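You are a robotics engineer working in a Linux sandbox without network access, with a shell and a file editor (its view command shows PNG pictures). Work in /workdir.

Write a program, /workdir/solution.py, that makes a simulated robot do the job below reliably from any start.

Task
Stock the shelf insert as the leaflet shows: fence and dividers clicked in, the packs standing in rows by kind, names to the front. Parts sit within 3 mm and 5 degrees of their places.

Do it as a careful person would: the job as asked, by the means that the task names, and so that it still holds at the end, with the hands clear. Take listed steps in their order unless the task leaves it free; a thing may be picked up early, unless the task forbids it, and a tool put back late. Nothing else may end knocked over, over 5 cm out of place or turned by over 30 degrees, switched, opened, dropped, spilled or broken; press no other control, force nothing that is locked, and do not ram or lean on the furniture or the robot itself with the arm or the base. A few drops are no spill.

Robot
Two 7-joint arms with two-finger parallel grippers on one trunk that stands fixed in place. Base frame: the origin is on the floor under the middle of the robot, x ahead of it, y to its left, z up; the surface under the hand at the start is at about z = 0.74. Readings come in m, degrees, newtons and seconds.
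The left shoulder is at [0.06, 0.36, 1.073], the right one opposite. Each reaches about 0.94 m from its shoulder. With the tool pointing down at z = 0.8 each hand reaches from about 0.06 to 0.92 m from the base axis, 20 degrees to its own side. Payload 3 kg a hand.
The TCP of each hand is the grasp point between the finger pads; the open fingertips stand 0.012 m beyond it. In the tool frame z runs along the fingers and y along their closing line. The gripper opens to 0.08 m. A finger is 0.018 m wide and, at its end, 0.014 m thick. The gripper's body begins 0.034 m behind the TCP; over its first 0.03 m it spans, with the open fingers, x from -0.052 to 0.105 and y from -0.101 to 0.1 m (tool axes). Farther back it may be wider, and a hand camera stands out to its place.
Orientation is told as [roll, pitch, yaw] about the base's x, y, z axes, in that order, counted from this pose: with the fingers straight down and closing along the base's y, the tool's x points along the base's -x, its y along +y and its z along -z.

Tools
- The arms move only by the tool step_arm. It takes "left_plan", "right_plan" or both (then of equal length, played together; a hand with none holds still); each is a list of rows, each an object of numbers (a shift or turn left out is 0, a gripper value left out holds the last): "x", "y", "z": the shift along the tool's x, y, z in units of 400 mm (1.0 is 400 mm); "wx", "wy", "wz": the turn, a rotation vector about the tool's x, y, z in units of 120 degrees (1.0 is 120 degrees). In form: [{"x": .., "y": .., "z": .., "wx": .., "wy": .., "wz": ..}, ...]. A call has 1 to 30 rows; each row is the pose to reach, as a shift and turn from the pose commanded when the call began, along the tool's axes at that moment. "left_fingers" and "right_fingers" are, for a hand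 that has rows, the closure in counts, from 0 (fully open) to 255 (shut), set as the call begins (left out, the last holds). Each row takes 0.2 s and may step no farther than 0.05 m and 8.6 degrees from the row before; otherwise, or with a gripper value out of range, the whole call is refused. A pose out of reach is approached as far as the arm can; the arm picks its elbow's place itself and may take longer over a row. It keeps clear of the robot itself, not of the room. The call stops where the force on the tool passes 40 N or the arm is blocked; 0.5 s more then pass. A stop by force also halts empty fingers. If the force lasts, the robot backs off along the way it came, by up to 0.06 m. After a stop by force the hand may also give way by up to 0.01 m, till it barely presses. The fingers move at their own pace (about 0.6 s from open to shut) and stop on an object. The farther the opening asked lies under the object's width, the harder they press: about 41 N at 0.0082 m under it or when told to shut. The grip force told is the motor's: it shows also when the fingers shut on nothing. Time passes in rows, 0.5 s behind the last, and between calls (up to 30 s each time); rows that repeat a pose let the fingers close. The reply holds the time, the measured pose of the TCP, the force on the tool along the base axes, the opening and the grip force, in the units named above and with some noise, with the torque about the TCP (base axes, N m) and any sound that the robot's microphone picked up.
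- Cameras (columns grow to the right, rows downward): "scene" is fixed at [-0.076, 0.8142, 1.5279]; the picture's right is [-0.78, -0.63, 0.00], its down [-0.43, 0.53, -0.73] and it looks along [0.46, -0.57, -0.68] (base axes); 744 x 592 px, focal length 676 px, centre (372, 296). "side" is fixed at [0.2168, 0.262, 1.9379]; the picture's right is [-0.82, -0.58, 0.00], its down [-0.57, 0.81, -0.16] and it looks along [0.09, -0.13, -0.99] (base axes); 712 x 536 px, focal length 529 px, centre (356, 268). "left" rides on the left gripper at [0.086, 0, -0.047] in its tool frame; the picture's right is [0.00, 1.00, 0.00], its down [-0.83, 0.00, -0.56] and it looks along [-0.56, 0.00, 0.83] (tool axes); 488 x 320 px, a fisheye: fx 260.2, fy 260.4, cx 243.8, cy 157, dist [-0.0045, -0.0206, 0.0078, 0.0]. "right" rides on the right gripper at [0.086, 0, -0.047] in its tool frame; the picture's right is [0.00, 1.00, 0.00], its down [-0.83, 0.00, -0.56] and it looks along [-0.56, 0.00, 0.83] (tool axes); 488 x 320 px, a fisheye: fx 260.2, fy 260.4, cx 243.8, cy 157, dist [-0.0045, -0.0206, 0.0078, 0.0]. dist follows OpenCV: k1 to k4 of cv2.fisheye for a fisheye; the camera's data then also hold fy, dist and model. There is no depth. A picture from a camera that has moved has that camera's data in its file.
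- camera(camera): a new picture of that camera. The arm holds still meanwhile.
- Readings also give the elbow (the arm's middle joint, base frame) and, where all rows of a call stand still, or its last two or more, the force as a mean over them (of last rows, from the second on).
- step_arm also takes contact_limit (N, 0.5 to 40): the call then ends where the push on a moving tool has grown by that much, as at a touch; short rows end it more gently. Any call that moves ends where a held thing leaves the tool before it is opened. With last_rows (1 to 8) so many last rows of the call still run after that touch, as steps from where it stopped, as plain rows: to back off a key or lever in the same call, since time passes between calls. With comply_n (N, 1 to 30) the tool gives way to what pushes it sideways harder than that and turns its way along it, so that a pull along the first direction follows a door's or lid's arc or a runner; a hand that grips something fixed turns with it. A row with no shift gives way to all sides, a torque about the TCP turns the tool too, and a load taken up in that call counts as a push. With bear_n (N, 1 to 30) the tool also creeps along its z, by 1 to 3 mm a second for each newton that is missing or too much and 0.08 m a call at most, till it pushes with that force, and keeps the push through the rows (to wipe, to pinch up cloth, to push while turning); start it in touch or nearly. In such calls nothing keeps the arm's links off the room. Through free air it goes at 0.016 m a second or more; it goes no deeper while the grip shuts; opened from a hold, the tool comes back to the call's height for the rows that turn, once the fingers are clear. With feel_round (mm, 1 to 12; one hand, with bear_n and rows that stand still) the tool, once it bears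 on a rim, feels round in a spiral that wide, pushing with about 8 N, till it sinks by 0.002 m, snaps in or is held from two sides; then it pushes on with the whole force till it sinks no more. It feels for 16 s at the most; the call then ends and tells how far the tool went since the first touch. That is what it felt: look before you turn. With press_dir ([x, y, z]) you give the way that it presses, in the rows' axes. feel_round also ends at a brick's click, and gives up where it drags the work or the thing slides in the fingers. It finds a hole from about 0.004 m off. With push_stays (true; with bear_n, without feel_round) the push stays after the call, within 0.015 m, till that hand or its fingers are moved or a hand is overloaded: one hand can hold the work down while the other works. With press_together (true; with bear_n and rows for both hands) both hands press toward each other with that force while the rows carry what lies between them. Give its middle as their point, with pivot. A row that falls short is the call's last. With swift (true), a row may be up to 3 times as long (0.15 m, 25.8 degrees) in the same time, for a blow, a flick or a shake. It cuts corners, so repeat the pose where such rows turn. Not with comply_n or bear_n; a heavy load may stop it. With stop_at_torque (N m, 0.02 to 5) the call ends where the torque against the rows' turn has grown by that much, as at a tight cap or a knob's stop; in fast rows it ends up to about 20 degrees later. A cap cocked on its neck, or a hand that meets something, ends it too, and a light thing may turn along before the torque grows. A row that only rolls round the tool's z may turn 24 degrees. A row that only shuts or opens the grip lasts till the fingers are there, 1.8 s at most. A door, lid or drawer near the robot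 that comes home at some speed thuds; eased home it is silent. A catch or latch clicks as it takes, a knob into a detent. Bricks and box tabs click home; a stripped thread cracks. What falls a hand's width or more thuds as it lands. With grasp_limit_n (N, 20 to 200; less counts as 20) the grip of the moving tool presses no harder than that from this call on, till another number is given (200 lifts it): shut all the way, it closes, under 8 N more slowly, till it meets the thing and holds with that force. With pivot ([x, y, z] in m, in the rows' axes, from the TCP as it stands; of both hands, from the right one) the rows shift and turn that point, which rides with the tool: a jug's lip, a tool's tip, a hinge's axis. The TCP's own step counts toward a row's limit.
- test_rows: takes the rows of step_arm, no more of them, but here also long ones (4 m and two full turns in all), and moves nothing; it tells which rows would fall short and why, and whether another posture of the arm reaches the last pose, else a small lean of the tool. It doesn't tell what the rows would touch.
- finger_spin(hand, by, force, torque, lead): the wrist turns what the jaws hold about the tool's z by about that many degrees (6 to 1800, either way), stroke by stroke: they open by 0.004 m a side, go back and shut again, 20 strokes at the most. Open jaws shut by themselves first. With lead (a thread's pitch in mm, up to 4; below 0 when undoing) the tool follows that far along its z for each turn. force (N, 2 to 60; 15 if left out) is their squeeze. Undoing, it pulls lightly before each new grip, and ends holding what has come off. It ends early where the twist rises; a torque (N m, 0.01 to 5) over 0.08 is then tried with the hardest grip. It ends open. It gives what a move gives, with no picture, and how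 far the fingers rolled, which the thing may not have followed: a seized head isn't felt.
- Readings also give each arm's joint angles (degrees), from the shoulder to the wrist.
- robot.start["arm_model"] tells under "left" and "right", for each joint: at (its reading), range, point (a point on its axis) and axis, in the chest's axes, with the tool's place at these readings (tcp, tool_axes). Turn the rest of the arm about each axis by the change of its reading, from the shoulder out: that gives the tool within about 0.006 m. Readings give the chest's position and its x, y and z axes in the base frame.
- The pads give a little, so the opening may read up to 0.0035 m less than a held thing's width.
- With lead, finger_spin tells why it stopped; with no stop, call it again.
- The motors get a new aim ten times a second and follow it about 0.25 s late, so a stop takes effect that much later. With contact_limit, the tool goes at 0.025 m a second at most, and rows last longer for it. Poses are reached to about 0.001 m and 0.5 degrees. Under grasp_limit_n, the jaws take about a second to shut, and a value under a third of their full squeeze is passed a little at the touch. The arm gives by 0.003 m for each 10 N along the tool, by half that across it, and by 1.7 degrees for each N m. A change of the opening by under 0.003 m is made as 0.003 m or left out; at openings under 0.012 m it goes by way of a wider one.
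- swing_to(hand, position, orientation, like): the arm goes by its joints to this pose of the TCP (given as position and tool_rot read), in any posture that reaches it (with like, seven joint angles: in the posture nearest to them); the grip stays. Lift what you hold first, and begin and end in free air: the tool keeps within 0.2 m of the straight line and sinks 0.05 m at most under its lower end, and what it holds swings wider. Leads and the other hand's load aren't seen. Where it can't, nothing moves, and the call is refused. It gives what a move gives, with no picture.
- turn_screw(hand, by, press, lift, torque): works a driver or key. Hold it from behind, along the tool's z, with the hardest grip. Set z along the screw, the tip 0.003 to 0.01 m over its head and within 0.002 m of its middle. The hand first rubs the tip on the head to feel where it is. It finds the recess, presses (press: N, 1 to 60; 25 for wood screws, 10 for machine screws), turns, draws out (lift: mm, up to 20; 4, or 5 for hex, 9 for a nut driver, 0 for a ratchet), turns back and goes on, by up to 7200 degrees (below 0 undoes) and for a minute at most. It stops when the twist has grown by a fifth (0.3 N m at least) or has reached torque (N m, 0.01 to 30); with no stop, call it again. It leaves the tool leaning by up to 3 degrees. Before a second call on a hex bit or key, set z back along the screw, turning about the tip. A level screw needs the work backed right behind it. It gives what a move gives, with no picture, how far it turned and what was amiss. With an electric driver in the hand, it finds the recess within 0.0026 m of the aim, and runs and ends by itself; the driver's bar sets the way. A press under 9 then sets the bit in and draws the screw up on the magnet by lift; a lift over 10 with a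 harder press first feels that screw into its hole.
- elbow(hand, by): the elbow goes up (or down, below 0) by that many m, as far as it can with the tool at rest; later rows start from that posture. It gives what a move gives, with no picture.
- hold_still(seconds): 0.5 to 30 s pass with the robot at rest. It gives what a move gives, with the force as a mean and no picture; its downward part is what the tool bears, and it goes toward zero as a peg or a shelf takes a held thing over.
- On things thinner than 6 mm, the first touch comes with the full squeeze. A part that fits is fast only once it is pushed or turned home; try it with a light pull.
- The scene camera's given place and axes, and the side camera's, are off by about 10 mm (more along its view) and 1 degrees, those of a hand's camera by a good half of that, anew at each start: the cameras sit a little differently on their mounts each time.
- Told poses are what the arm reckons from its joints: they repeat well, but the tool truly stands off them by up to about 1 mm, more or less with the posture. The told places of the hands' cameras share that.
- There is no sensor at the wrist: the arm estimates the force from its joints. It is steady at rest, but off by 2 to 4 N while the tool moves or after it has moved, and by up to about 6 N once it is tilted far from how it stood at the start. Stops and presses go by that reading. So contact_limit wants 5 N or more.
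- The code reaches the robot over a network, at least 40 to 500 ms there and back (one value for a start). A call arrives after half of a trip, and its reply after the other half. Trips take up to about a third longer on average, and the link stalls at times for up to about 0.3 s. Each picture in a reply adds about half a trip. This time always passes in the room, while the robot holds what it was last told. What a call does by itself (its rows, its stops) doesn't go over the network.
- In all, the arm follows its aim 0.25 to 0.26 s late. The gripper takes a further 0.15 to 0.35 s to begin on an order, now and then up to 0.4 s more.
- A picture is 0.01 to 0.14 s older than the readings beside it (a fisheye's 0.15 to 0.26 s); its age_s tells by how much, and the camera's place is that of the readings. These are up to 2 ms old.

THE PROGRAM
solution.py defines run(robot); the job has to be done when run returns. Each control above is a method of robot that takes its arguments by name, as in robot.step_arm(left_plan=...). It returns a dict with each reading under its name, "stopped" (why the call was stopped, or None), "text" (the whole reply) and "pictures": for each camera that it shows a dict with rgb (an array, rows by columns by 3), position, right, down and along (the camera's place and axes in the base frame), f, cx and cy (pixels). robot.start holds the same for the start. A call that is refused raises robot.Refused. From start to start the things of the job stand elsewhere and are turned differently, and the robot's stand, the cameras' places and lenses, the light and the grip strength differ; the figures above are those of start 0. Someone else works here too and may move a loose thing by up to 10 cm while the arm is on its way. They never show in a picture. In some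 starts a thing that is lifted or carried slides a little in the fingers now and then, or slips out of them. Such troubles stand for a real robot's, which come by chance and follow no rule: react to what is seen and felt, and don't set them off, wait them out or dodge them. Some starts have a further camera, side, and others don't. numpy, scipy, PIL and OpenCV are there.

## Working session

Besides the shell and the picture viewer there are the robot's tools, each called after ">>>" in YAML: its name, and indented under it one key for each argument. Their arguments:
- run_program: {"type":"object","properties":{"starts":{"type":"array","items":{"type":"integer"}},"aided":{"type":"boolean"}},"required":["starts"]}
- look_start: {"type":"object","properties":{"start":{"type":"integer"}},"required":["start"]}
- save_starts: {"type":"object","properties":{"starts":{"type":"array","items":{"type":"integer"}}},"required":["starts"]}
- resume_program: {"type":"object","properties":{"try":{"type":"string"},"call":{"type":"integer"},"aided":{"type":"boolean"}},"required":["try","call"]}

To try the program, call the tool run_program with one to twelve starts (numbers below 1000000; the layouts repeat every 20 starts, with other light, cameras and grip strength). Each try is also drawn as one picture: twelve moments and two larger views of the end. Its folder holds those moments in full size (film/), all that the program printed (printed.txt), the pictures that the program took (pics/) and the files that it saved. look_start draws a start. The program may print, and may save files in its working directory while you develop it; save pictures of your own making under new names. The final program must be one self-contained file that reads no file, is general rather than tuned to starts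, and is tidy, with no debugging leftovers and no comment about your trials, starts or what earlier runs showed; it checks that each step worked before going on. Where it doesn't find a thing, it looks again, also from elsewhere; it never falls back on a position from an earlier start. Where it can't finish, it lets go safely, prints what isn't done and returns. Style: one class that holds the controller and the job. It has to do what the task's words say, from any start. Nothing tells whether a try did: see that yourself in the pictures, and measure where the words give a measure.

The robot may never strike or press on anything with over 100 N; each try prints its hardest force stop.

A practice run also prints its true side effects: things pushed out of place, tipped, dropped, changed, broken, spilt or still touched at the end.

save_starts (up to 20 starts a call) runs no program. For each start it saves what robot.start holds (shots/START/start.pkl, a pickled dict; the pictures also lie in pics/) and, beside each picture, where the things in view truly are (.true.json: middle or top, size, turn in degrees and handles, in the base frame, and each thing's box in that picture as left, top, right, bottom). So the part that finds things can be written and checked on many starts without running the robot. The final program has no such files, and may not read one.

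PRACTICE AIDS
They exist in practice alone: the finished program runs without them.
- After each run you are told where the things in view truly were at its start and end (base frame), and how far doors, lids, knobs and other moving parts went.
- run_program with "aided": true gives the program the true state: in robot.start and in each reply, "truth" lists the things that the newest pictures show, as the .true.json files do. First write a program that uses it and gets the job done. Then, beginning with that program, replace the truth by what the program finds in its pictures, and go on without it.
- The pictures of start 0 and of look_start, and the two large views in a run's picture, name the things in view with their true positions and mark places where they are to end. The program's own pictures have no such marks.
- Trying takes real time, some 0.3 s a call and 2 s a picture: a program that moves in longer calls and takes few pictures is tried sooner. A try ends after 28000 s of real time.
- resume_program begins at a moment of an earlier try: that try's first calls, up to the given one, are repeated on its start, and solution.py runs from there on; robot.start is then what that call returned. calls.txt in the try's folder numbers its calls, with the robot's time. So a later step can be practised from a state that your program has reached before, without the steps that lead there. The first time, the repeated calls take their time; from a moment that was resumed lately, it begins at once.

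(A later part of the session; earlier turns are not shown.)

```bash
cd /workdir && cat src/f_job.py
```

```text
    # ------------------------------------------------------------------ handling

    def confirm(self, thing, views, new):
        """Measure a thing in the views.  Raises if the new ones among them show that it, or another, is gone."""
        if not self.recheck(new) or not self.remeasure(thing, views):
            raise RuntimeError('something is not where it was')

    def examine(self, thing, least=1):
        """Look closely at a thing, at least so many times: where it is and which way it faces.  Gives the views."""
        hand, point = self.nearer(thing.pose[:3, 3]), thing.pose[:3, 3]
        across, views, seen_from = self.heading(thing) + 90, [], []
        tilts = (42, 30) if thing.kind in LANES and self.place_of(thing) is None else (20, 32)
        for turns in (0, 180), (180, 0, 145, -145, 35, -35), (90, -90, 55, -55, 125, -125), (-90, 90, -55, 55):
            poses = [self.facing(point, 0.15 + 1.1 * thing.model.radius + more, tilt, across + turn)
                     for more, tilt, turn in product((0, 0.06), tilts, turns)]
            poses = [pose for pose in poses if all(pose[:2, 1] @ other[:2, 1] < 0.9 for other in seen_from)]
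            new = self.look_from(hand, sorted(poses, key=lambda pose: self.strain(hand, pose) > 0.85))
            if not new:
                continue
            views, seen_from = views + new, seen_from + [self.tool(hand)]
            self.confirm(thing, views, new)
            read, due = self.read_print(thing.model, thing.pose, views)
            upright = thing.pose[2, 2] > 0.99 and read >= 0.15 * due
            margin = self.orient(thing, views, upright)
            self.log('examine', thing.kind, thing.marks, margin, self.truth_error(thing, self.in_insert(thing.pose)))
            if margin > 0.025 and len(views) >= max(least, 1 if upright and thing.kind in LANES else 2):
                thing.margin = 0.03
                break
        return views

    def feel(self, hand, pose, step=0.02):
        """Go toward a pose nearby until something is in the way.  Gives the distance that is left."""
        for _ in range(2):
            self.move(hand, pose, step, contact_limit=8)
            left = np.linalg.norm(self.between(self.tool(hand), pose)[:3])
            if left < 0.003:
                break
        return left

    def withdraw(self, hand):
        self.move(hand, self.tool(hand) @ self.pose((0, 0, -HOVER)))

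    def enclose(self, hand, pose, grip):
        """Bring the open fingers around a thing.  If they are hardly wider than it, they feel for it from above."""
        tight = grip.openings[hand] < grip.width + 0.004
        for shift in (0, 0.0008, -0.0008, 0.0016, -0.0016, 0.0024, -0.0024) if tight else (0,):
            aim = pose @ self.pose((0, shift, 0))
            self.move(hand, self.raised(aim, 0.034) if tight else aim @ self.pose((0, 0, -0.036)))
            if self.feel(hand, aim) < (max(0.003, grip.depth - 0.012) if tight else 0.003):
                grip.pose = grip.pose @ self.pose((0, 0, (np.linalg.inv(aim) @ self.tool(hand))[2, 3] * tight))
                return True
            self.log('short', shift, self.between(self.tool(hand), pose)[:3].round(4), self.reading[hand + '_force'], self.reading[hand + '_moment'])
        return False

    def pick(self, thing, plan, views):
        """Take a thing as planned, from where it rests or from the other hand, after a last look at it."""
        hand, grip, planned, giver = plan.hand, plan.grip, thing.pose, self.held and self.held.hand
        opening = grip.openings[hand]
        self.travel(hand, thing.pose @ grip.taken @ self.pose((0, 0, -HOVER)), **self.jaws(hand, opening))
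        view = self.look(hand)
        if giver:
            self.explain([view], thing)
            if not self.measure(thing, [view]).sure:
                thing.pose = planned
        else:
            self.confirm(thing, [view], [view])
            if np.linalg.norm(self.between(planned, thing.pose)[:3]) > 0.012:
                raise RuntimeError(f'the {thing.kind} has moved')
            self.confirm(thing, [view] + views, [])
        self.log('hover', thing.marks, self.truth_error(thing), (self.between(planned, thing.pose) * np.repeat((1000, 57.3), 3)).round(1))
        blocked = not self.enclose(hand, thing.pose @ grip.taken, grip)
        if not blocked:
            self.set_jaws(hand, 0, grasp_limit_n=30 if thing.kind in LANES else 200)
        if blocked or not max(0.001, grip.width - 0.005) < self.opening(hand) < grip.width + 0.007:
            self.log('width', self.opening(hand))
            self.set_jaws(hand, opening)
            self.withdraw(hand)
            raise RuntimeError(f'the fingers did not take the {thing.kind}')
        if giver:
            self.set_jaws(giver, thing.grip.openings[giver])
        else:
            thing.taken_from = thing.pose
        self.log('took', self.opening(hand))
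        thing.hand, thing.width, thing.grip, thing.slides = hand, self.opening(hand), grip, 0
        self.held, self.inspected = thing, False
        if giver:
            self.withdraw(giver)
            self.park(giver)

    def aim(self, goal):
        """The tool pose at which to let go of the held thing at a goal."""
        pose = self.release_pose(self.held, self.held.grip, goal)
        if pose is None:
            raise RuntimeError(f'there is no room to set the {self.held.kind} down')
        return pose

    def click_in(self, goal):
        """Lower the held fence or divider into its groove and press it home.  A divider comes from the front."""
        thing, hand = self.held, self.held.hand
        seat, forward = self.aim(goal), -self.insert.pose[:3, 1] * 0.004 * (thing.kind == 'divider')
        self.move(hand, self.raised(seat, 0.055))
        if not self.watch_insert(self.look(hand)):
            raise RuntimeError('the insert has moved')
        self.anchored = False
        for along, across in SEARCH:
            pose = self.nudged(seat, (*(self.insert.pose @ goal)[:3, :2] @ (along, across), 0, 0, 0))
            above, self.heard = self.nudged(pose, (*forward, 0, 0, 0)), ''
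            self.move(hand, self.lifted(hand, seat[2, 3] + 0.05), then=[self.raised(above, 0.05)])
            if self.move(hand, self.raised(above, 0.021), 0.004, contact_limit=7):
                self.move(hand, self.raised(pose, 0.02), 0.002)
                self.move(hand, self.raised(pose, -0.002), 0.003, contact_limit=7)
            height = self.tool(hand)[2, 3] - seat[2, 3]
            self.log('touch', along, across, round(height, 4), self.reading[hand + '_force'], self.truth_error(self.held, True))
            if height < 0.018:
                self.move(hand, self.raised(pose, -0.014), 0.002, contact_limit=28)
                self.log('press', self.reading[hand + '_force'], 'snap' in self.heard, round(self.tool(hand)[2, 3] - seat[2, 3], 4))
                if 'snap' in self.heard:
                    thing.clicked = True
                    return
        raise RuntimeError(f'the {thing.kind} does not click in')

    def put(self, goal, final=False):
        """Carry the held thing to a goal, set it down there and check how it stands."""
        thing, hand, pose = self.held, self.held.hand, self.aim(goal)
        stations = self.way_to(hand, pose)
        self.drive(hand, stations[:-1] or stations, 0.03)
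        if final and thing.kind in BLADES:
            self.click_in(goal)
        else:
            if self.feel(hand, self.raised(pose, 0.004)) > (0.008 if final else 0.025):
                self.last_seen, self.searched = pose[:3, 3], False
                raise RuntimeError(f'something is in the way of the {thing.kind}')
            self.move(hand, pose if final else self.raised(pose, -0.002), 0.002, contact_limit=8)
            self.log('down', round(self.tool(hand)[2, 3] - pose[2, 3], 4))
        self.held, thing.pose = None, self.insert.pose @ goal
        self.set_jaws(hand, thing.grip.width + RELEASE)
        self.withdraw(hand)
        if not thing.clicked:
            view = self.look(hand)
            self.remeasure(thing, [view])
            if final:
                self.watch_insert(view)
        self.log('PUT', thing.kind, thing.marks, np.round(self.miss(thing, goal), 4), self.truth_error(thing, True), self.truth_miss(thing, goal))

    def put_aside(self):
        """Set the held thing down on a free part of the table, upright or as it was taken."""
        thing, hand = self.held, self.held.hand
        goals = self.spare_places(thing, hand, np.eye(4))
        if thing.taken_from[2, 2] < 0.99:
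            posture = self.levelled(thing, thing.taken_from)
            goals += [(goal, cost + 4) for goal, cost in self.spare_places(thing, hand, posture)]
        goals.sort(key=lambda goal: goal[1] + self.effort(hand, self.insert.pose @ goal[0] @ thing.grip.pose))
        for _ in range(2):
            self.use(hand)
            releases = ((goal, self.release_pose(thing, thing.grip, goal)) for goal, _ in goals)
            for goal, pose in islice((pair for pair in releases if pair[1] is not None), 30):
                if self.reaches(hand, self.way_to(hand, pose)):
                    return self.put(goal)
            self.park(hand)
        self.use(hand)
        self.put(np.linalg.inv(self.insert.pose) @ thing.taken_from)

    def hand_over(self, thing, plan, views):
        """Stand a thing up by passing it from one hand to the other."""
        self.pick(thing, plan, views)
        self.drive(plan.hand, self.way_to(plan.hand, plan.air @ plan.grip.pose), 0.03)
        onward = self.plan_aside(thing, np.eye(4), [self.other(plan.hand)])
        if not onward:
            raise RuntimeError(f'the other hand cannot take the {thing.kind}')
        self.pick(thing, onward, [])
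        self.put_aside()

    def slide(self, thing, plan):
        """Move a thing over what it rests on, with the fingertips pressed on it."""
        hand, way, soft = plan.hand, self.between(plan.start, plan.end), thing.kind in SOFT
        thing.slides, self.inspected = thing.slides + 1, False
        self.travel(hand, self.raised(plan.start, 0.008), **self.jaws(hand, SLIDING_GAP))
        self.move(hand, self.raised(plan.start, -0.008), 0.002 if soft else 0.0012, contact_limit=7)
        height = self.tool(hand)[2, 3] - plan.start[2, 3]
        self.log('slide', (way * np.repeat((1000, 57.3), 3)).round(1), round(height, 4), self.reading[hand + '_force'])
        if abs(height) > (0.005 if self.settled(thing, thing.pose) is not None else 0.01):
            self.withdraw(hand)
            raise RuntimeError(f'the {thing.kind} does not lie as it seemed to')
        end = self.nudged(plan.end, (*self.unit(way[:2]) * LOST_MOTION, height - PRESS[soft], 0, 0, 0))
        self.move(hand, self.raised(plan.start, height - PRESS[soft]), max(0.0012, np.linalg.norm(way[:2]) / 12),
                  [end, end, self.raised(end, 0.009)], contact_limit=32)
        thing.pose = plan.end @ np.linalg.inv(plan.start) @ thing.pose
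        self.withdraw(hand)
        self.remeasure(thing, [self.look(hand)])
        self.log('SLID', thing.marks, self.truth_error(thing), *([np.round(self.miss(thing, place), 4), self.truth_miss(thing, place)] if (place := self.place_of(thing)) is not None else []))

    # ------------------------------------------------------------------ the job

    def get_bearings(self):
        """Survey the table, calibrate both cameras on the insert and find everything else."""
        self.mount = dict.fromkeys(SIDES, np.eye(4))
        views = {'left': self.survey('left')}
        self.find_table(views['left'])
        insert = self.find_insert('left', views['left'])
        for hand in SIDES:
            views[hand] = (views.get(hand) or self.survey(hand)) + self.orbit(hand, insert)
        poses = {}
        for hand in SIDES:
            share = self.calibrate(hand, views[hand], insert)
            self.log('calibrated', share, self.truth_error(insert))
            if share < 0.65:
                raise RuntimeError('the insert was not found')
            poses[hand] = insert.pose
        self.footing = {hand: insert.pose @ np.linalg.inv(poses[hand]) for hand in SIDES}
        views, self.things = views['left'] + views['right'], [insert]
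        self.find_table(views)
        self.find_leaflet(views)
        self.search(views)
        self.searched = not any(map(self.missing, COUNTS))

    def in_place(self, thing):
        """Whether a thing needs no more correction; the more it has had, the less is asked."""
        return self.place_of(thing, np.multiply(EXACTLY, 1 + 0.12 * thing.slides)) is not None or thing.slides > 5

    def next_thing(self):
        """What to handle next: whatever is amiss in the insert, else a thing of the kind whose turn it is."""
        waiting = [thing for thing in self.loose() if not self.in_place(thing)]
        amiss = [thing for thing in waiting
                 if self.in_insert(thing.pose, 0.05 * (self.settled(thing, thing.pose) is None))]
        if amiss:
            return max(amiss, key=lambda thing: thing.pose[2, 3] + (self.place_of(thing) is None))
        for kind in filter(self.open_places, STEPS):
            goal = (self.insert.pose @ self.open_places(kind)[0])[:3, 3]
            return min((thing for thing in waiting if thing.kind == kind), default=None, key=lambda thing: (
                thing.tries + 1.5 * (thing.pose[2, 2] < 0.99), np.linalg.norm(thing.pose[:3, 3] - goal)))
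        return None

    def stock(self, thing):
        """Bring a thing to its place or, failing that, a step nearer to it."""
        self.log('==', thing.kind, thing.pose[:3, 3].round(3), self.reading['time'], 'pic', self.n)
        thing.tries += 1
        views = self.examine(thing, 2 if self.in_insert(thing.pose) else 1)
        if (place := self.place_of(thing)) is not None:
            if not self.in_place(thing):
                if not (plan := self.plan_slide(thing, self.insert.pose @ place)):
                    thing.slides += 1
                    raise RuntimeError(f'there is no room to set the {thing.kind} right')
                self.slide(thing, plan)
            return
        plan = self.plan_final(thing) or self.plan_aside(thing, np.eye(4))
        if not plan:
            for hand in SIDES:
                self.park(hand)
            plan = self.plan_final(thing) or self.plan_aside(thing, np.eye(4))
        if not plan and thing.pose[2, 2] < 0.99:
            if handover := self.plan_handover(thing):
                return self.hand_over(thing, handover, views)
            plan = self.plan_aside(thing, self.levelled(thing, thing.pose))
        if not plan:
            drag = (thing.pose[2, 2] < 0.99 or self.in_insert(thing.pose)) and self.plan_drag(thing)
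            return self.slide(thing, drag) if drag else self.make_room(thing)
        self.pick(thing, plan, [view for view in views if view.hand == plan.hand or thing.kind not in LANES])
        self.put(plan.goal, plan.final)

    def make_room(self, thing):
        """Move a neighbour away from a thing that the hands cannot get at."""
        for other in sorted(self.loose(), key=lambda other: np.linalg.norm((other.pose - thing.pose)[:2, 3])):
            if (other is not thing and other.pose[2, 2] > 0.99 and not self.in_insert(other.pose)
                    and np.linalg.norm((other.pose - thing.pose)[:2, 3]) < thing.model.radius + NEIGHBOURHOOD):
                views = self.examine(other)
                if plan := self.plan_aside(other, np.eye(4), shun=thing):
                    self.pick(other, plan, views)
                    return self.put(plan.goal)
        raise RuntimeError(f'there is no way to take the {thing.kind}')

    def inspect(self):
        """Look at the stocked insert and measure everything in it once more."""
        self.anchor()
        views = []
        for kind in LANES:
            point = (self.insert.pose @ self.places(kind)[COUNTS[kind] // 2])[:3, 3]
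            views += self.look_around(self.nearer(point), point, 0.26)
        for thing in self.loose():
            self.remeasure(thing, self.best_views(views, thing.pose[:3, 3] + (0, 0, 0.03), 4))
            self.log('final', thing.kind, thing.marks, self.truth_error(thing, True), self.in_place(thing))

    def recover(self):
        """After a trouble: get the hands clear and set down what is held."""
        self.check_grip()
        for hand in SIDES:
            if hand not in self.parked and not self.load(hand):
                if self.tool(hand)[2, 3] < SAFE_Z + 0.12 or self.held:
                    self.attempt(self.withdraw, hand)
                self.park(hand)
        if self.held:
            self.put_aside()

    def advance(self):
        """Take the next step of the job.  Tells whether there was one left."""
        if not self.things:
            self.get_bearings()
        elif not self.searched:
            self.find_all()
        elif not self.anchored:
            self.anchor()
        elif thing := self.next_thing():
            self.stock(thing)
            self.setbacks = max(0, thing.tries - thing.slides - 4)
        elif any(map(self.open_places, STEPS)):
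            self.setbacks, self.searched = self.setbacks + 3, False
        elif not self.inspected:
            self.inspect()
            self.inspected = True
        else:
            return False
        return True

    def let_go(self):
        """Lower what is still held until it rests on something, and leave it there."""
        if thing := self.held:
            lowest = self.apply(thing.pose, thing.model.corners)[:, 2].min()
            self.feel(thing.hand, self.raised(self.tool(thing.hand), TABLE_Z - lowest))
            self.held = None
            self.set_jaws(thing.hand, thing.grip.width + RELEASE)
            self.withdraw(thing.hand)

    def attempt(self, action, *arguments, **options):
        """Carry out an action.  Gives what it gives, or the trouble that cut it short."""
        try:
            return action(*arguments, **options)
        except Exception as trouble:
            print(f'Trouble: {trouble}.')
            self.log('TROUBLE', str(trouble)[:110], self.reading['time'], 'pic', self.n)
            self.log(*() if isinstance(trouble, (RuntimeError, self.robot.Refused)) else ['Traceback', __import__('traceback').format_exc()])
            self.setbacks += 1
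            return trouble

    def run(self):
        outcome = True
        for _ in range(ROUNDS):
            outcome = self.attempt(self.recover if isinstance(outcome, Exception) else self.advance)
            if outcome is False or self.setbacks > 9:
                break
        self.attempt(self.let_go)
        for hand in SIDES:
            self.attempt(self.park, hand)
        for kind in STEPS:
            done = sum(thing.kind == kind and self.place_of(thing, ALLOWED) is not None for thing in self.things)
            rest = '' if done == COUNTS[kind] else '; the rest is not done'
            print(f'{kind}: {done} of {COUNTS[kind]} in place{rest}.')


def run(robot):
    Stocker(robot).run()
```

```bash
cd /workdir && ls runs | tail -14; cat lg.sh; cat dbg.py; cat xj.py; ./lg.sh runs/026_start1002 . 220 | head -150
```

```text
025_start1010
025_start1011
026_start1002
026_start1007
026_start5012
026_start5013
026_start5014
026_start5015
026_start5016
026_start5017
026_start5018
026_start5019
026_start5021
026_start5026
#!/bin/bash
# lg.sh run [regex] : compact log
grep -E "${2:-^(==|PUT|slide|SLID|TROUBLE|no |GONE|UNSEEN|THUD|short|width|end|final|touch|####|handover|anchor|SLIP)}" runs/$1/log.txt | sed -E 's/^(PUT [a-z]+|SLID|final [a-z]+) \([^)]*\)/\1/' | cut -c1-${3:-130}


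# ======== development additions
import pickle, traceback, time as _time
KIND={'small day pack':'day','small night pack':'night','slim liner carton':'liner','front fence':'fence','lane divider':'divider','shelf insert':'insert'}
def _fmt(x):
    if isinstance(x,np.ndarray): return '['+' '.join(_fmt(v) for v in x.tolist())+']'
    if isinstance(x,(tuple,list)): return '('+' '.join(_fmt(v) for v in x)+')'
    if isinstance(x,(float,np.floating)): return '%.4g'%x
    return str(x)
class Spy:
    def __init__(s,r,o): s.r=r; s.o=o; s.start=r.start; s.Refused=r.Refused
    def __getattr__(s,n):
        f=getattr(s.r,n)
        def g(**k):
            s.o.calls+=1; rep=f(**k)
            if 'truth' in rep: s.o.see_truth(rep['truth'])
            if 'passed its limit' in str(rep.get('stopped')): s.o.log('FORCE',rep['time'],[f.name for f in traceback.extract_stack()[-6:-1]])
            if n=='step_arm' and 'out of reach' in rep['text']:
                h=[h for h in SIDES if h+'_plan' in k][0]; s.o.log('SHORT',h,rep['time'],len(k[h+'_plan']),[f.name for f in traceback.extract_stack()[-6:-2]],rep[h+'_position'],rep[h+'_joint angles'],rep['text'].split('arm can')[-1][:80].replace('\n',' '))
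            if n=='test_rows' and 'every row' not in rep['text']: s.o.log('unreached',rep['text'][rep['text'].find('(row'):][:60].replace('\n',' '))
            if 'thud' in rep.get('text',''): s.o.log('THUD',rep.get('time'))
            return rep
        return g
class Dev(Stocker):
    def __init__(s,robot):
        s.T=[]; s.fresh=[]; s.lines=open('log.txt','w'); s.shots=[]; s.n=0; s.calls=0; s.states={}
        super().__init__(Spy(robot,s)); s.see_truth(robot.start.get('truth',[]))
    def see_truth(s,tr):
        s.fresh=[t for t in tr if t['name'] in KIND]
        for t in s.fresh:
            if t['name']=='shelf insert': s.TI=t
    def log(s,*a): print(*map(_fmt,a),file=s.lines,flush=True)
    def log2(s,*a):
        if not a[2] and a[4][2]>.25 or s.reading['time']>200: s.log(' guess',*a)
    def match_face(s,*a):
        s.score=super().match_face(*a); return s.score
    def measure(s,t,v):
        s.score=0; f=super().measure(t,v)
        t.marks=(round(f.gain/(f.contrast+1e-9),2),round(f.agreement,2),round(f.mark,2),round(f.shown,2),bool(f.sure),round(float(s.score),2)); return f
    def look(s,hand):
        v=super().look(hand); s.n+=1
        s.shots.append(dict(hand=hand,pic=v.lens,tool=s.tool(hand),other=(s.tool(s.other(hand)),s.opening(s.other(hand))),width=s.opening(hand),truth=s.fresh,time=s.reading['time'],things=[(t.kind,t.pose.copy(),t is s.held) for t in s.things],mount=s.mount[hand].copy(),footing=s.footing[hand]))
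        return v
    KEEP=('mount','balance','table','things','last_seen','parked','searched','inspected','setbacks','anchored','TI','footing')
    def advance(s):
        for t in s.things: t.model=None
        s.states[s.calls]=pickle.dumps({k:getattr(s,k) for k in s.KEEP if hasattr(s,k)})
        for t in s.things: t.model=s.models[t.kind]
        if s.reading['time']>3300: s.log('CAP'); print('capped'); return False
        s.log('call',s.calls); return super().advance()
    def restore(s,run,call):
        s.__dict__.update(pickle.loads(pickle.load(open(f'/workdir/runs/{run}/states.pkl','rb'))[call])); s.calls=call
        for t in s.things: t.model=s.models[t.kind]
    def tr(s,thing):
        c=[t for t in s.fresh if KIND[t['name']]==thing.kind]
        return min(c,key=lambda t:np.linalg.norm(t['centre']-thing.pose[:3,3])) if c else None
    def truth_error(s,thing,rel=False):
        t=s.tr(thing)
        if t is None: return ''
        d=thing.pose[:3,3]-t['centre']
        if rel: d[:2]-=s.insert.pose[:2,3]-s.TI['centre'][:2]
        if thing.kind=='insert': d[2]=0
        y=np.degrees(np.arctan2(thing.pose[1,0],thing.pose[0,0]))-t['yaw']-90*(thing.kind=='divider'); m=360 if thing.kind in LANES else 180
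        return 'err'+_fmt(np.r_[d*1000,(y+m/2)%m-m/2].round(1))+('tilt%s'%t['tilt'] if t['tilt'] else '')
    def truth_miss(s,thing,goal):
        t=s.tr(thing)
        if t is None: return ''
        g=(s.pose((*s.TI['centre'][:2],.74),(0,0,s.TI['yaw']))@goal)[:3,3]
        return 'TRUE'+_fmt(np.r_[(t['centre']-g)*1000,t['yaw'],t['tilt']].round(1))
def print(*a,**k):
    if 'file' in k or not (str(a[0]).startswith('Trouble') or str(a[0]).endswith('in place.')): __import__('builtins').print(*a,**k)
def run(robot):
    s=Dev(robot); import os; s.log(os.getcwd()); t0=_time.process_time()
    try: (experiment(s) if 'experiment' in globals() else s.run())
    except BaseException: s.log(traceback.format_exc()); print(traceback.format_exc()[-200:])
    s.log('end',s.reading['time'],s.n,_time.process_time()-t0); pickle.dump(s.shots,open('shots.pkl','wb')); pickle.dump(s.states,open('states.pkl','wb'))
def experiment(s):
    import os
    n=int(os.getcwd().split('start')[1]); rng=np.random.default_rng(n); put=s.put
    if n<5000: return s.run()
    todo=set(rng.choice(np.arange(0,18),5,replace=False).tolist()); count=[-1]
    def put2(goal,final=False):
        t=s.held; count[0]+=1
        if count[0] in todo:
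            hand=t.hand; st=s.way_to(hand,s.aim(goal))[:-1]
            poses=s.route(hand,[s.here(hand),*st],.01,3); inv=np.linalg.inv(t.grip.pose)
            high=[i for i,p in enumerate(poses) if p[2,3]>SAFE_Z]
            over=[i for i in high if s.in_insert(poses[i]@inv,0.04)]
            pool=over if over and rng.random()<.6 else high
            if pool and len(st)>1:
                i=pool[rng.integers(len(pool))]; a,b=poses[max(high[0],i-4)],poses[min(len(poses)-1,i+4)]
                s.drive(hand,st[:-1]+[s.station(hand,a,st[-1][5])],.03)
                s.held=None; s.move(hand,b,.025,**s.jaws(hand,.08)); s.set_jaws(hand,.08); t.pose=b@inv; s.forget(t)
                s.log('#### drop',count[0],t.kind,(np.linalg.inv(s.insert.pose)@t.pose)[:3,3].round(3),round(np.degrees(np.arctan2(t.pose[1,0],t.pose[0,0]))),s.reading['time'])
                raise RuntimeError('dropped')
        return put(goal,final)
    s.put=put2; s.run()grep: runs/runs/026_start1002/log.txt: No such file or directory
```

```bash
cd /workdir && grep -nE "^(==|plan|PUT|SHORT|TROUBLE|no |unreached|handover|short|hover)" runs/026_start1002/log.txt | tail -62 | cut -c1-260
```

```text
158:plan right -0.22 0 0.045 0.02 [0 0 0.026] [0 0 -1] [(0 0 -1) (0.372 -0.114 0.814)]
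159:hover (0.84 0.86 0.98 0.76 True 0) err[-1 0.7 0 -0.4] [0.1 -0.1 0 0 0 -0]
163:PUT liner (0.81 0.83 0.7 0.38 True 0) [0.0007 0.1604] err[0.4 -0.4 0 0.2] TRUE[-0.7 1 0 -90 0]
165:== liner [0.619 0.297 0.774] 925.6 pic 126
167:plan left -0.29 0 0.045 0.01 [0 0 0.036] [0 0 -1] [(-0.191 -0 -0.982) (0.437 -0.114 0.827)]
168:hover (0.86 0.87 0.87 0.79 True 0) err[-1.7 0.2 0 0.5] [-0.1 -1.3 0 0 0 0.2]
171:PUT liner (0.86 0.9 0.78 0.35 True 0) [0.0023 0.2602] err[0.1 0.9 0 0.8] TRUE[2.1 0 0 -91 0]
173:== liner [0.426 -0.113 0.788] 960.2 pic 129
179:== liner [0.335 -0.565 0.774] 1000 pic 132
181:plan right 0.54 0 0.045 0.015 [0 0 0.031] [0 0 -1] [(-0.208 -0 -0.978) (0.489 -0.114 0.822)]
182:hover (0.83 0.89 0.95 0.75 True 0) err[-1.2 0.4 0 -0.1] [0.1 0.1 0 0 0 0]
186:PUT liner (0.83 0.87 0.78 0.36 True 0) [0.0013 0.0213] err[-0 0.3 0 0] TRUE[-1.1 -1 0 -90 0]
188:== liner [0.311 0.457 0.774] 1044 pic 135
190:plan left 0.97 0 0.045 0.01 [0.012 0 0.036] [0 0 -1] [(-0.174 -0 -0.985) (0.538 -0.126 0.827)]
191:hover (0.89 0.91 0.89 0.68 True 0) err[-2.3 0.4 0 0.3] [0.3 -0.3 0 0 0 -0]
192:SHORT left 1061 3 (pick enclose feel move) (0.3251 0.4533 0.8227) (36.5 -10.5 -70.3 173.7 -44 14 -5) : row 2 (row 2: the arm would meet the robot's body; short by 0.012 m and 0.0 de
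193:TROUBLE the left arm fell short 1061 pic 137
196:== liner [0.311 0.456 0.774] 1068 pic 137
198:plan left 1.06 0 0.045 0.01 [0.012 0 0.036] [0 0 -1] [(-0.174 -0 -0.985) (0.538 -0.126 0.827)]
199:hover (0.89 0.92 0.84 0.68 True 0) err[-2.3 0.5 0 0.3] [0.3 -0.5 0 0 0 0.2]
200:SHORT left 1079 3 (pick enclose feel move) (0.3251 0.4534 0.8233) (36.1 -10.8 -70.2 173.7 -45.7 14.2 -4) : row 2 (row 2: the arm would meet the robot's body; short by 0.014 m and 0.0 de
201:TROUBLE the left arm fell short 1079 pic 139
204:== liner [0.311 0.456 0.774] 1086 pic 139
206:plan left 1.5 0 0.045 0.01 [0.012 0 0.036] [0 0 -1] [(-0.174 -0 -0.985) (0.538 -0.126 0.827)]
207:hover (0.9 0.92 0.86 0.68 True 0) err[-2.5 0 0 0.5] [0.2 -0.8 0 0 0 0.4]
208:SHORT left 1097 3 (pick enclose feel move) (0.3249 0.4534 0.8202) (38.5 -9.2 -72.1 173.8 -43.9 12.6 -4.7) : row 2 (row 2: the arm would meet the robot's body; short by 0.01 m and 0.0 deg
209:TROUBLE the left arm fell short 1097 pic 141
212:== liner [0.311 0.456 0.774] 1104 pic 141
214:plan left 1.53 0 0.045 0.01 [0.012 0 0.036] [0 0 -1] [(-0.174 -0 -0.985) (0.538 -0.126 0.827)]
215:hover (0.89 0.92 0.89 0.68 True 0) err[-2.6 0.3 0 0.3] [0.1 -0.7 0 0 0 -0.1]
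216:SHORT left 1114 3 (pick enclose feel move) (0.3247 0.4531 0.8339) (32.6 -16.5 -68.5 173.5 -51.2 19.8 -0.4) : row 1 (row 1: the arm would meet the robot's body; short by 0.006 m and 0.0 de
217:TROUBLE the left arm fell short 1114 pic 143
220:== liner [0.31 0.456 0.774] 1121 pic 143
222:plan left 1.84 0 0.045 0.01 [0.012 0 0.036] [0 0 -1] [(-0.174 -0 -0.985) (0.538 -0.126 0.827)]
223:hover (0.89 0.92 0.91 0.68 True 0) err[-2.3 0.2 0 0.3] [0.2 -0.7 0 0 0 0.4]
224:SHORT left 1132 3 (pick enclose feel move) (0.3248 0.453 0.8277) (33.6 -12.7 -68.5 173.8 -47.8 15.9 -2.6) : row 2 (row 2: the arm would meet the robot's body; short by 0.018 m and 0.0 de
225:TROUBLE the left arm fell short 1132 pic 145
228:== liner [0.311 0.456 0.774] 1139 pic 145
230:plan left 1.36 0 0.045 0.01 [0.012 0 0.036] [0 0 -1] [(-0.174 -0 -0.985) (0.538 -0.126 0.827)]
231:hover (0.89 0.92 0.87 0.68 True 0) err[-2.2 0.4 0 0.3] [0.2 -1.1 0 0 0 0.1]
232:SHORT left 1150 3 (pick enclose feel move) (0.3249 0.4534 0.8246) (35.9 -11.5 -70.5 173.7 -46.8 14.7 -3.4) : row 2 (row 2: the arm would meet the robot's body; short by 0.015 m and 0.0 de
233:TROUBLE the left arm fell short 1150 pic 147
236:== liner [0.311 0.456 0.774] 1156 pic 147
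238:plan left 1.45 0 0.045 0.01 [0.012 0 0.036] [0 0 -1] [(-0.174 -0 -0.985) (0.538 -0.126 0.827)]
239:hover (0.9 0.93 0.9 0.68 True 0) err[-2.5 0.6 0 0.3] [0.1 -0.5 0 0 0 0.4]
240:SHORT left 1168 3 (pick enclose feel move) (0.3246 0.4536 0.8271) (34.9 -13.1 -70.2 173.6 -48.8 16.2 -2) : row 2 (row 2: the arm would meet the robot's body; short by 0.017 m and 0.0 de
241:TROUBLE the left arm fell short 1168 pic 149
244:== liner [0.311 0.457 0.774] 1174 pic 149
246:plan left 2.18 0 0.045 0.01 [0.012 0 0.036] [0 0 -1] [(-0.174 -0 -0.985) (0.538 -0.126 0.827)]
247:hover (0.89 0.92 0.89 0.68 True 0) err[-2.2 0.5 0 0.3] [0.1 -0.5 0 0 0 -0.2]
248:SHORT left 1186 3 (pick enclose feel move) (0.3247 0.4533 0.8249) (34.9 -11.4 -69.5 173.8 -46.5 14.6 -3.4) : row 2 (row 2: the arm would meet the robot's body; short by 0.015 m and 0.0 de
249:TROUBLE the left arm fell short 1186 pic 151
252:== liner [0.311 0.456 0.774] 1192 pic 151
254:plan left 1.63 0 0.045 0.01 [0.012 0 0.036] [0 0 -1] [(-0.174 -0 -0.985) (0.538 -0.126 0.827)]
255:hover (0.9 0.93 0.92 0.68 True 0) err[-2.5 0.2 0 0.3] [0.1 -0.8 0 0 0 -0.1]
256:SHORT left 1204 3 (pick enclose feel move) (0.3253 0.4534 0.8282) (35 -13.6 -70.1 173.4 -48.8 17 -2.1) : row 2 (row 2: the arm would meet the robot's body; short by 0.019 m and 0.0 de
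257:TROUBLE the left arm fell short 1204 pic 153
260:== liner [0.311 0.456 0.774] 1210 pic 153
262:plan left 1.74 0 0.045 0.01 [0.012 0 0.036] [0 0 -1] [(-0.174 -0 -0.985) (0.538 -0.126 0.827)]
263:hover (0.9 0.93 0.9 0.68 True 0) err[-2.7 0.6 0 0.4] [0.1 -0.8 0 0 0 0.5]
264:SHORT left 1221 3 (pick enclose feel move) (0.3246 0.4534 0.8214) (36.7 -9.7 -70.5 173.9 -44.4 12.9 -4.5) : row 2 (row 2: the arm would meet the robot's body; short by 0.011 m and 0.0 de
265:TROUBLE the left arm fell short 1221 pic 155
```

```bash
cd /workdir && grep -h "^SHORT" runs/02[2-6]_*/log.txt | cut -c1-250 | awk '!s[substr($0,1,12) $NF]++' | head -40; grep -c "^SHORT" runs/02[0-6]_*/log.txt | grep -v ":0"
```

```text
SHORT left 1061 3 (pick enclose feel move) (0.3251 0.4533 0.8227) (36.5 -10.5 -70.3 173.7 -44 14 -5) : row 2 (row 2: the arm would meet the robot's body; short by 0.012 m and 0.0 de
SHORT left 1097 3 (pick enclose feel move) (0.3249 0.4534 0.8202) (38.5 -9.2 -72.1 173.8 -43.9 12.6 -4.7) : row 2 (row 2: the arm would meet the robot's body; short by 0.01 m and 0.0 deg
SHORT left 633.9 14 (advance stock pick travel) (0.3392 0.4665 0.8854) (-147.5 40.8 110.3 169 -56.3 45.5 -150.1) : row 10 (row 10: the arm would meet the robot's body; short by 0.005 m and 3.0 
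SHORT left 742.8 12 (advance advance stock hand_over) (0.4895 0.0398 0.9744) (-51.5 -98.8 93 153.6 158.9 85.7 -208.7) : row 7 (row 7: joint 2, 7 at its end (1 is at the shoulder); short by 0.003 m a
SHORT right 1876 7 (put2 put feel move) (0.5515 -0.4022 0.8423) (-120.1 -42 125.7 154.6 2.6 -32.6 -129.5) : row 6 (row 6: joint 6 at its end (1 is at the shoulder); short by 0.019 m and 
SHORT left 1089 15 (advance advance stock hand_over) (0.536 0.0387 1.033) (-44.5 27.1 76.2 148.9 -5.6 -32.8 -176.6) : row 6 (row 6: joint 6 at its end (1 is at the shoulder); short by 0.004 m and 
SHORT right 966.9 4 (recover attempt withdraw move) (0.5967 0.2024 0.9301) (39.9 70.6 17.4 26.2 -9.1 91.2 -42.4) : row 1 (row 1: the arm is stretched; short by 0.016 m and 0.0 degrees) right jo
runs/026_start1002/log.txt:10
runs/026_start1007/log.txt:1
runs/026_start5012/log.txt:2
runs/026_start5013/log.txt:1
runs/026_start5026/log.txt:1
```

```bash
cd /workdir && ./lg.sh 026_start5015 '^(==|plan|PUT|SHORT|TROUBLE|no |handover|short|hover|FORCE|width|####|SLIP|took|end)' 230 | tail -75
```

```text
short 0 [-0.0004 0 -0.021] (-0.4 -0.5 -0.3) (0.22 -0.18 0.2)
short 0.0008 [-0.0004 -0.0009 -0.021] (1.1 -0.8 0.2) (0.07 0.05 0.15)
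short -0.0008 [0.0002 0.0001 -0.0209] (0.6 -0.8 0.4) (0.07 -0.09 0.13)
short 0.0016 [-0.0011 -0.0015 -0.0211] (0.9 0.1 0.2) (0.2 0.04 0.16)
short -0.0016 [0.0009 0.0009 -0.0209] (0.3 -0.9 -0.5) (0.05 -0.34 0.06)
short 0.0024 [-0.0015 -0.0015 -0.0209] (0.4 -1.9 -0.8) (0.26 -0.31 0.2)
short -0.0024 [0.0017 0.0017 -0.0209] (2.7 0.9 -0.1) (-0.2 -0.11 0)
width 0.0796
TROUBLE the fingers did not take the day 1347 pic 162
== day [0.617 0.518 0.757] 1352 pic 162
no plan True 0
no plan False 2376
no plan True 0
no plan False 2376
handover left 8.37 0 0.079 0.012 [(0.259 -0.966 0) (-0.029 0.017 -0)] [(-0.866 -0 -0.5) (0.04 0 0.023)] [0.59 -0.68 -0.43] [-0.31 0.55 -0.78]
hover (0.63 0.72 0.35 1.64 False 0) err[9.3 0.9 0 -91.3]tilt90 [-0.2 0 0 -0 0 -0.4]
short 0 [0 -0.0002 -0.0151] (1.5 -0.7 -0.5) (0.08 0.03 0.15)
short 0.0008 [-0.0008 -0.0007 -0.015] (1.5 -0.8 -0.1) (0.25 -0.12 0.17)
short -0.0008 [0.0003 0.0003 -0.0148] (-0.1 -1.8 0.2) (0.31 -0.19 0.36)
short 0.0016 [-0.0014 -0.0012 -0.0152] (1 -0.3 -0.4) (0.1 0 0.17)
short -0.0016 [0.0009 0.0007 -0.0151] (1 -2.7 0.4) (0.22 -0.19 0.03)
short 0.0024 [-0.0018 -0.0011 -0.0147] (1.3 -2.2 -1.1) (0.37 0 0.13)
short -0.0024 [0.0018 0.0012 -0.0149] (0.5 -1.1 0.3) (0.23 -0.09 0.15)
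width 0.0796
TROUBLE the fingers did not take the day 1420 pic 167
== day [0.614 0.518 0.757] 1425 pic 167
no plan True 0
no plan False 2376
no plan True 0
no plan False 2376
handover left 6.27 0 0.079 0.018 [(0.259 -0.966 0) (-0.027 0.011 -0)] [(-0.866 -0 -0.5) (0.033 0 0.005)] [0.74 -0.61 -0.28] [-0.29 0.41 -0.86]
hover (0.63 0.72 0.34 1.65 False 0) err[9 1.7 0 -90.2]tilt90 [-0 0.1 0 -0 0 -0]
short 0 [-0.0005 0.0004 -0.0209] (0.1 -0.3 -0.9) (0.05 -0.22 0.12)
short 0.0008 [-0.001 -0.0005 -0.0207] (1.2 -0.6 -1.1) (0.17 -0.1 0.04)
short -0.0008 [0.0004 0.0005 -0.0207] (1.4 -0.6 0.1) (0.07 0.14 0)
short 0.0016 [-0.0011 -0.0011 -0.0209] (0.6 -0.3 2.3) (0.24 -0.19 0.12)
short -0.0016 [0.0007 0.0017 -0.0212] (0.9 -0.8 -0.2) (0.13 0.01 0.31)
short 0.0024 [-0.0014 -0.0018 -0.0209] (0.4 -0.1 0.3) (0.22 -0.02 0.26)
short -0.0024 [0.0019 0.0017 -0.0211] (0.3 -1.5 -0.9) (0.27 -0.29 0.12)
width 0.0796
TROUBLE the fingers did not take the day 1490 pic 172
== day [0.612 0.519 0.757] 1494 pic 172
no plan True 0
no plan False 2376
no plan True 0
no plan False 2376
handover left 9.69 0 0.079 0.018 [(0.259 -0.966 0) (-0.027 0.011 -0)] [(-0.866 -0 -0.5) (0.04 0 0.023)] [0.78 -0.57 -0.27] [-0.22 0.49 -0.84]
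hover (0.63 0.72 0.34 1.65 False 0) err[9.2 1.3 0 -90.5]tilt90 [-0.2 0 0 -0 0 -0.2]
short 0 [0.0001 -0.0003 -0.0275] (0.7 1.2 0.3) (-0.29 -0.14 0.12)
short 0.0008 [-0.0006 -0.0003 -0.0278] (0.8 0.1 1.4) (-0.03 0 0.13)
short -0.0008 [0.0011 0.0003 -0.0282] (0.4 -0.4 0.6) (0 -0.03 0.06)
short 0.0016 [-0.0014 -0.0008 -0.0281] (2.1 0.3 0.4) (-0.1 0.1 -0.06)
short -0.0016 [0.001 0.0016 -0.0274] (-0.1 -1.4 1) (0.2 -0.19 0.11)
short 0.0024 [-0.0016 -0.0018 -0.0284] (1 -2.2 0.9) (0.32 -0.02 0.25)
short -0.0024 [0.0016 0.0011 -0.0276] (2.2 -0.9 2) (0.21 0.04 0.08)
width 0.0796
TROUBLE the fingers did not take the day 1558 pic 177
== day [0.61 0.519 0.757] 1563 pic 177
no plan True 0
no plan False 2376
no plan True 0
no plan False 2376
handover left 7.05 0 0.079 0.018 [(0.259 -0.966 0) (-0.027 0.011 -0)] [(-0.866 -0 -0.5) (0.04 0 0.023)] [-0.35 -0.38 -0.86] [0.64 0.7 -0.31]
hover (0.63 0.72 0.34 1.64 False 0) err[9.7 0.4 0 -91]tilt90 [-0.1 0.1 0 -0 0 -0.1]
short 0 [-0.0007 -0 -0.021] (0.8 -0.1 0.5) (0.05 -0.07 0.16)
short 0.0008 [-0.001 -0.0008 -0.0209] (1 -0.8 -1) (0.06 -0.05 0.09)
short -0.0008 [0.0003 0.0001 -0.0209] (0.8 -0.2 0.3) (0.14 -0.14 0.08)
short 0.0016 [-0.0016 -0.0015 -0.0206] (1.1 -2.6 1.8) (0.36 -0.2 -0.05)
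short -0.0016 [0.0009 0.0015 -0.0209] (0.8 -1.3 3.8) (0.15 0.12 0.11)
short 0.0024 [-0.0018 -0.0017 -0.0209] (1 -1.4 -1.1) (0.13 -0.06 -0.05)
FORCE 1624 (pick enclose feel move drive)
short -0.0024 [0.0024 0.0021 -0.0212] (1 0.5 -0.5) (0.05 -0.08 0.16)
width 0.0796
TROUBLE the fingers did not take the day 1628 pic 182
end 1632 182 217.8
```

```bash
cd /workdir && ./lg.sh 026_start5012 '^(==|plan|PUT|SHORT|TROUBLE|no |handover|short|FORCE|width|####|SLIP|took|end|Trace|  File|CAP|slide)' 200 | tail -90
```

```text
took 0.0034
PUT divider [0 0] err[0.1 -0 0 -0.1] TRUE[0 -0 0 90 0]
== day [0.355 0.242 0.78] 1109 pic 150
no plan True 0
no plan False 0
no plan True 0
no plan False 0
handover right 4.1 0 0.034 0.026 [(0 0 1) (-0 0 -0.025)] [(-0.866 -0 -0.5) (0.033 0 0.019)] [0.29 0.92 -0.25] [-0.17 -0.68 -0.71]
width 0
TROUBLE the fingers did not take the day 1181 pic 155
== day [0.609 0.288 0.78] 1190 pic 155
plan left 0.04 0 0.034 0.02 [0.012 0 0.031] [0 0 -1] [(0 0 -1) (0.368 0.051 0.825)]
took 0.0344
SLIP day [0.611 0.288 0.886] from [0.61 0.288 0.78]
TROUBLE the day slipped out of the fingers 1208 pic 157
== day [0.62 0.41 0.78] 1229 pic 160
plan left -0.32 0 0.034 0.02 [0 0 0.031] [0 0 -1] [(0 0 -1) (0.368 0.063 0.825)]
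took 0.0344
PUT day [0.0007 0.2123] err[-1.3 -0.1 0.5 -0.3] TRUE[0.7 0 -0.5 -90 0]
== day [0.524 -0.353 0.78] 1276 pic 163
plan right -0.59 0 0.034 0.02 [0 0 0.031] [0 0 -1] [(-0.208 0 -0.978) (0.424 0.063 0.827)]
took 0.0344
PUT day [0.0013 0.0027] err[-0.2 -0.6 0.5 -0] TRUE[1.6 1 -0.5 -90 0]
== day [0.519 -0.431 0.78] 1313 pic 166
plan right -0.15 0 0.034 0.015 [0 0 0.036] [0 0 -1] [(-0.208 0 -0.978) (0.466 0.063 0.832)]
took 0.0342
SLIP day [0.52 -0.432 0.892] from [0.52 -0.432 0.78]
TROUBLE the day slipped out of the fingers 1332 pic 168
== day [0.55 -0.431 0.78] 1357 pic 171
plan right 0.3 0 0.034 0.015 [0 0 0.036] [0 0 -1] [(-0.208 0 -0.978) (0.466 0.063 0.832)]
took 0.0343
#### drop 13 day [0.331 0.131 0.153] 8 1388
TROUBLE dropped 1388 pic 173
== day [0.556 -0.409 0.78] 1410 pic 176
plan right 0.37 0 0.034 0.015 [0.012 0 0.036] [0 0 -1] [(-0.208 0 -0.978) (0.466 0.051 0.832)]
took 0.0342
#### drop 14 day [0.004 0.09 0.154] -62 1441
TROUBLE dropped 1441 pic 178
== day [0.46 -0.04 0.771] 1519 pic 195
no plan True 0
no plan False 4224
no plan True 0
no plan False 4224
no handover 832
plan right 0.59 0 0.079 0.026 [-0.024 0.003 -0] [-0 -0 -1] [(0 0 -1) (0.566 -0.29 0.76)]
short 0 [-0.0032 0.0007 -0.0412] (1.3 0.4 4.8) (-0.24 0.37 -0.09)
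short 0.0008 [-0.0017 0.0008 -0.042] (0.1 -1.6 5.3) (-0.03 0.33 -0.11)
short -0.0008 [-0.0005 -0.0001 -0.042] (-0.2 -2 7.7) (-0.05 0.09 -0.02)
short 0.0016 [0.0003 -0.0008 -0.0409] (-2.6 -1.5 6.7) (-0.11 0.12 -0.23)
short -0.0016 [-0.0015 -0.0005 -0.0399] (-1.7 0 7.7) (-0.2 0.04 -0.25)
short 0.0024 [0.0002 0.0019 -0.0386] (-0.5 -2.4 9) (-0.04 0.07 -0.05)
short -0.0024 [-0.0008 -0.0013 -0.0379] (-0.9 -1.6 5.3) (0.06 0.25 0.01)
width 0.08
TROUBLE the fingers did not take the day 1608 pic 200
== day [0.451 -0.019 0.771] 1614 pic 200
TROUBLE something is not where it was 1630 pic 202
== day [0.451 -0.029 0.794] 1711 pic 219
no plan True 36
no plan False 9072
no plan True 36
no plan False 9072
handover left 5.3 0 0.079 0.026 [(-0.707 0.707 0) (0.031 -0.007 -0)] [(0.5 0 -0.866) (-0.042 0 0.032)] [0.23 -0.94 -0.25] [-0.03 0.58 -0.81]
TROUBLE the day has moved 1775 pic 222
== day [0.442 -0.022 0.804] 1782 pic 222
no plan True 36
no plan False 8640
no plan True 36
no plan False 8640
handover left 5.27 0 0.079 0.026 [(-0.5 0.866 0) (0.027 -0.005 -0)] [(0.707 0 -0.707) (-0.036 0 0.012)] [0.03 -0.82 -0.57] [0.32 0.79 -0.52]
took 0.0787
plan right 5.7 0 0.034 0.012 [-0.039 0 0.039] [0.33 0.79 -0.52] [(0.612 -0.354 -0.707) (0.552 -0.283 0.819)]
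took 0.0343
SHORT right 1876 7 (put2 put feel move) (0.5515 -0.4022 0.8423) (-120.1 -42 125.7 154.6 2.6 -32.6 -129.5) : row 6 (row 6: joint 6 at its end (1 is at the shoulder); short by 0.019 m and 
TROUBLE the right arm fell short 1876 pic 226
#### drop 16 day [0.279 0.154 0.149] -30 1881
TROUBLE dropped 1881 pic 226
== day [0.544 0.224 0.757] 1904 pic 229
no plan True 0
no plan False 4752
no plan True 0
no plan False 4752
handover left 10.25 0 0.079 0.018 [(0.259 0.966 0) (-0.027 -0.011 -0)] [(-0.866 -0 -0.5) (0.04 0 0.023)] [0.6 -0.76 -0.26] [-0.19 0.45 -0.87]
took 0.0793
plan right 4.72 0 0.034 0.012 [0.045 0 0.037] [-0.53 0.05 -0.85] [(-0.25 0.433 -0.866) (0.509 -0.362 0.817)]
took 0.0344
SLIP day [0.52 -0.001 1.051] from [0.542 0.226 0.757]
TROUBLE the day slipped out of the fingers 1997 pic 233
== day [0.439 0.071 0.794] 2203 pic 266
TROUBLE something is not where it was 2244 pic 268
end 2251 268 557.8
```

```bash
cd /workdir && tail -32 runs/026_start5012/log.txt | cut -c1-200; cat runs/026_start5012/printed.txt | tail; tail -12 runs/026_start5012/calls.txt | cut -c1-200
```

```text
 guess day True False [0.507 0.516 0.78] (0.16 0.51 0 0.84 False 0.32) 0.41
 guess day True False [0.523 0.55 0.78] (0.15 0.56 0 0.86 False 0.23) 0.39
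 guess day True False [0.525 0.507 0.78] (0.15 0.53 0 0.85 False 0.36) 0.39
 guess day False True [0.356 0.252 0.757] (0.7 0.87 0.45 0.47 True 0) 0.52
 guess day False False [0.475 0.5 0.932] (0.8 0.92 -0.28 1.16 False 0) 0.49
 guess day False False [0.498 0.51 0.908] (0.61 0.86 -0.29 1.17 False 0) 0.48
 guess day False False [0.453 0.493 0.915] (0.67 0.86 -0.33 0.97 False 0) 0.48
 guess day False False [0.477 0.513 0.93] (0.8 0.92 -0.23 1.14 False 0) 0.47
 guess turned False False [0.504 0.504 0.861] (0.48 0.7 -0.3 1.04 False 0) [0.88 0.47 -0.03]
 guess turned False False [0.485 0.5 0.84] (0.49 0.73 -0.3 0.89 False 0) [-0.15 0.45 -0.88]
 guess turned False False [0.499 0.523 0.856] (0.45 0.76 -0.28 1.06 False 0) [-0.22 0.97 -0.13]
 guess turned False False [0.51 0.509 0.846] (0.42 0.75 -0.25 0.91 False 0) [0.36 0.43 -0.83]
 guess turned False False [0.497 0.505 0.861] (0.39 0.73 -0.33 1.13 False 0) [-0.14 0.96 0.24]
 guess turned False False [0.517 0.512 0.842] (0.38 0.68 -0.29 1.06 False 0) [0.36 0.45 -0.82]
 guess turned False False [0.515 0.505 0.851] (0.49 0.75 -0.31 0.94 False 0) [-0.75 0.45 -0.49]
 guess turned False False [0.507 0.515 0.856] (0.44 0.76 -0.29 0.96 False 0) [-0.76 0.64 -0.05]
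 guess turned False False [0.524 0.508 0.842] (0.47 0.73 -0.28 0.94 False 0) [-0.21 -0.36 -0.91]
 guess turned False False [0.516 0.511 0.84] (0.39 0.66 -0.32 1.1 False 0) [-0.88 0.46 -0.09]
 guess turned False False [0.519 0.516 0.865] (0.46 0.77 -0.29 1.09 False 0) [-0.09 0.99 -0.08]
 guess turned False False [0.526 0.51 0.854] (0.41 0.73 -0.29 1.05 False 0) [-0.09 0.9 -0.42]
 guess turned False False [0.509 0.504 0.843] (0.43 0.75 -0.27 0.87 False 0) [-0.22 0.38 -0.9]
 guess turned False False [0.521 0.519 0.861] (0.47 0.73 -0.27 1.04 False 0) [-0.74 0.61 -0.29]
 guess turned False False [0.527 0.516 0.857] (0.35 0.7 -0.31 1.18 False 0) [-0.05 1 -0.03]
 guess turned False False [0.513 0.525 0.85] (0.4 0.72 -0.29 1.08 False 0) [0.03 0.15 -0.99]
GONE day [0.507 0.516 0.78] (0.14 0.53 0 0.9 False 0.33)
call 1152
== day [0.439 0.071 0.794] 2203 pic 266
examine day (0.76 0.77 -0.06 0.38 False -0.07) 0.01178 err[25.8 81.7 0.5 25.9]
UNSEEN day [0.466 0.154 0.794] 0.1293 0.2764
TROUBLE something is not where it was 2244 pic 268

end 2251 268 557.8
day: 1 of 5 in place; the rest is not done.
night: 0 of 3 in place; the rest is not done.
liner: 0 of 4 in place; the rest is not done.
1151 2203.0 s step_arm
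1152 2203.2 s camera
1153 2233.5 s test_rows
1154 2236.1 s step_arm
1155 2236.2 s camera
1156 2237.2 s test_rows
1157 2242.3 s step_arm
1158 2244.0 s step_arm
1159 2244.2 s camera
1160 2244.7 s test_rows
1161 2249.4 s step_arm
1162 2251.0 s swing_to
```

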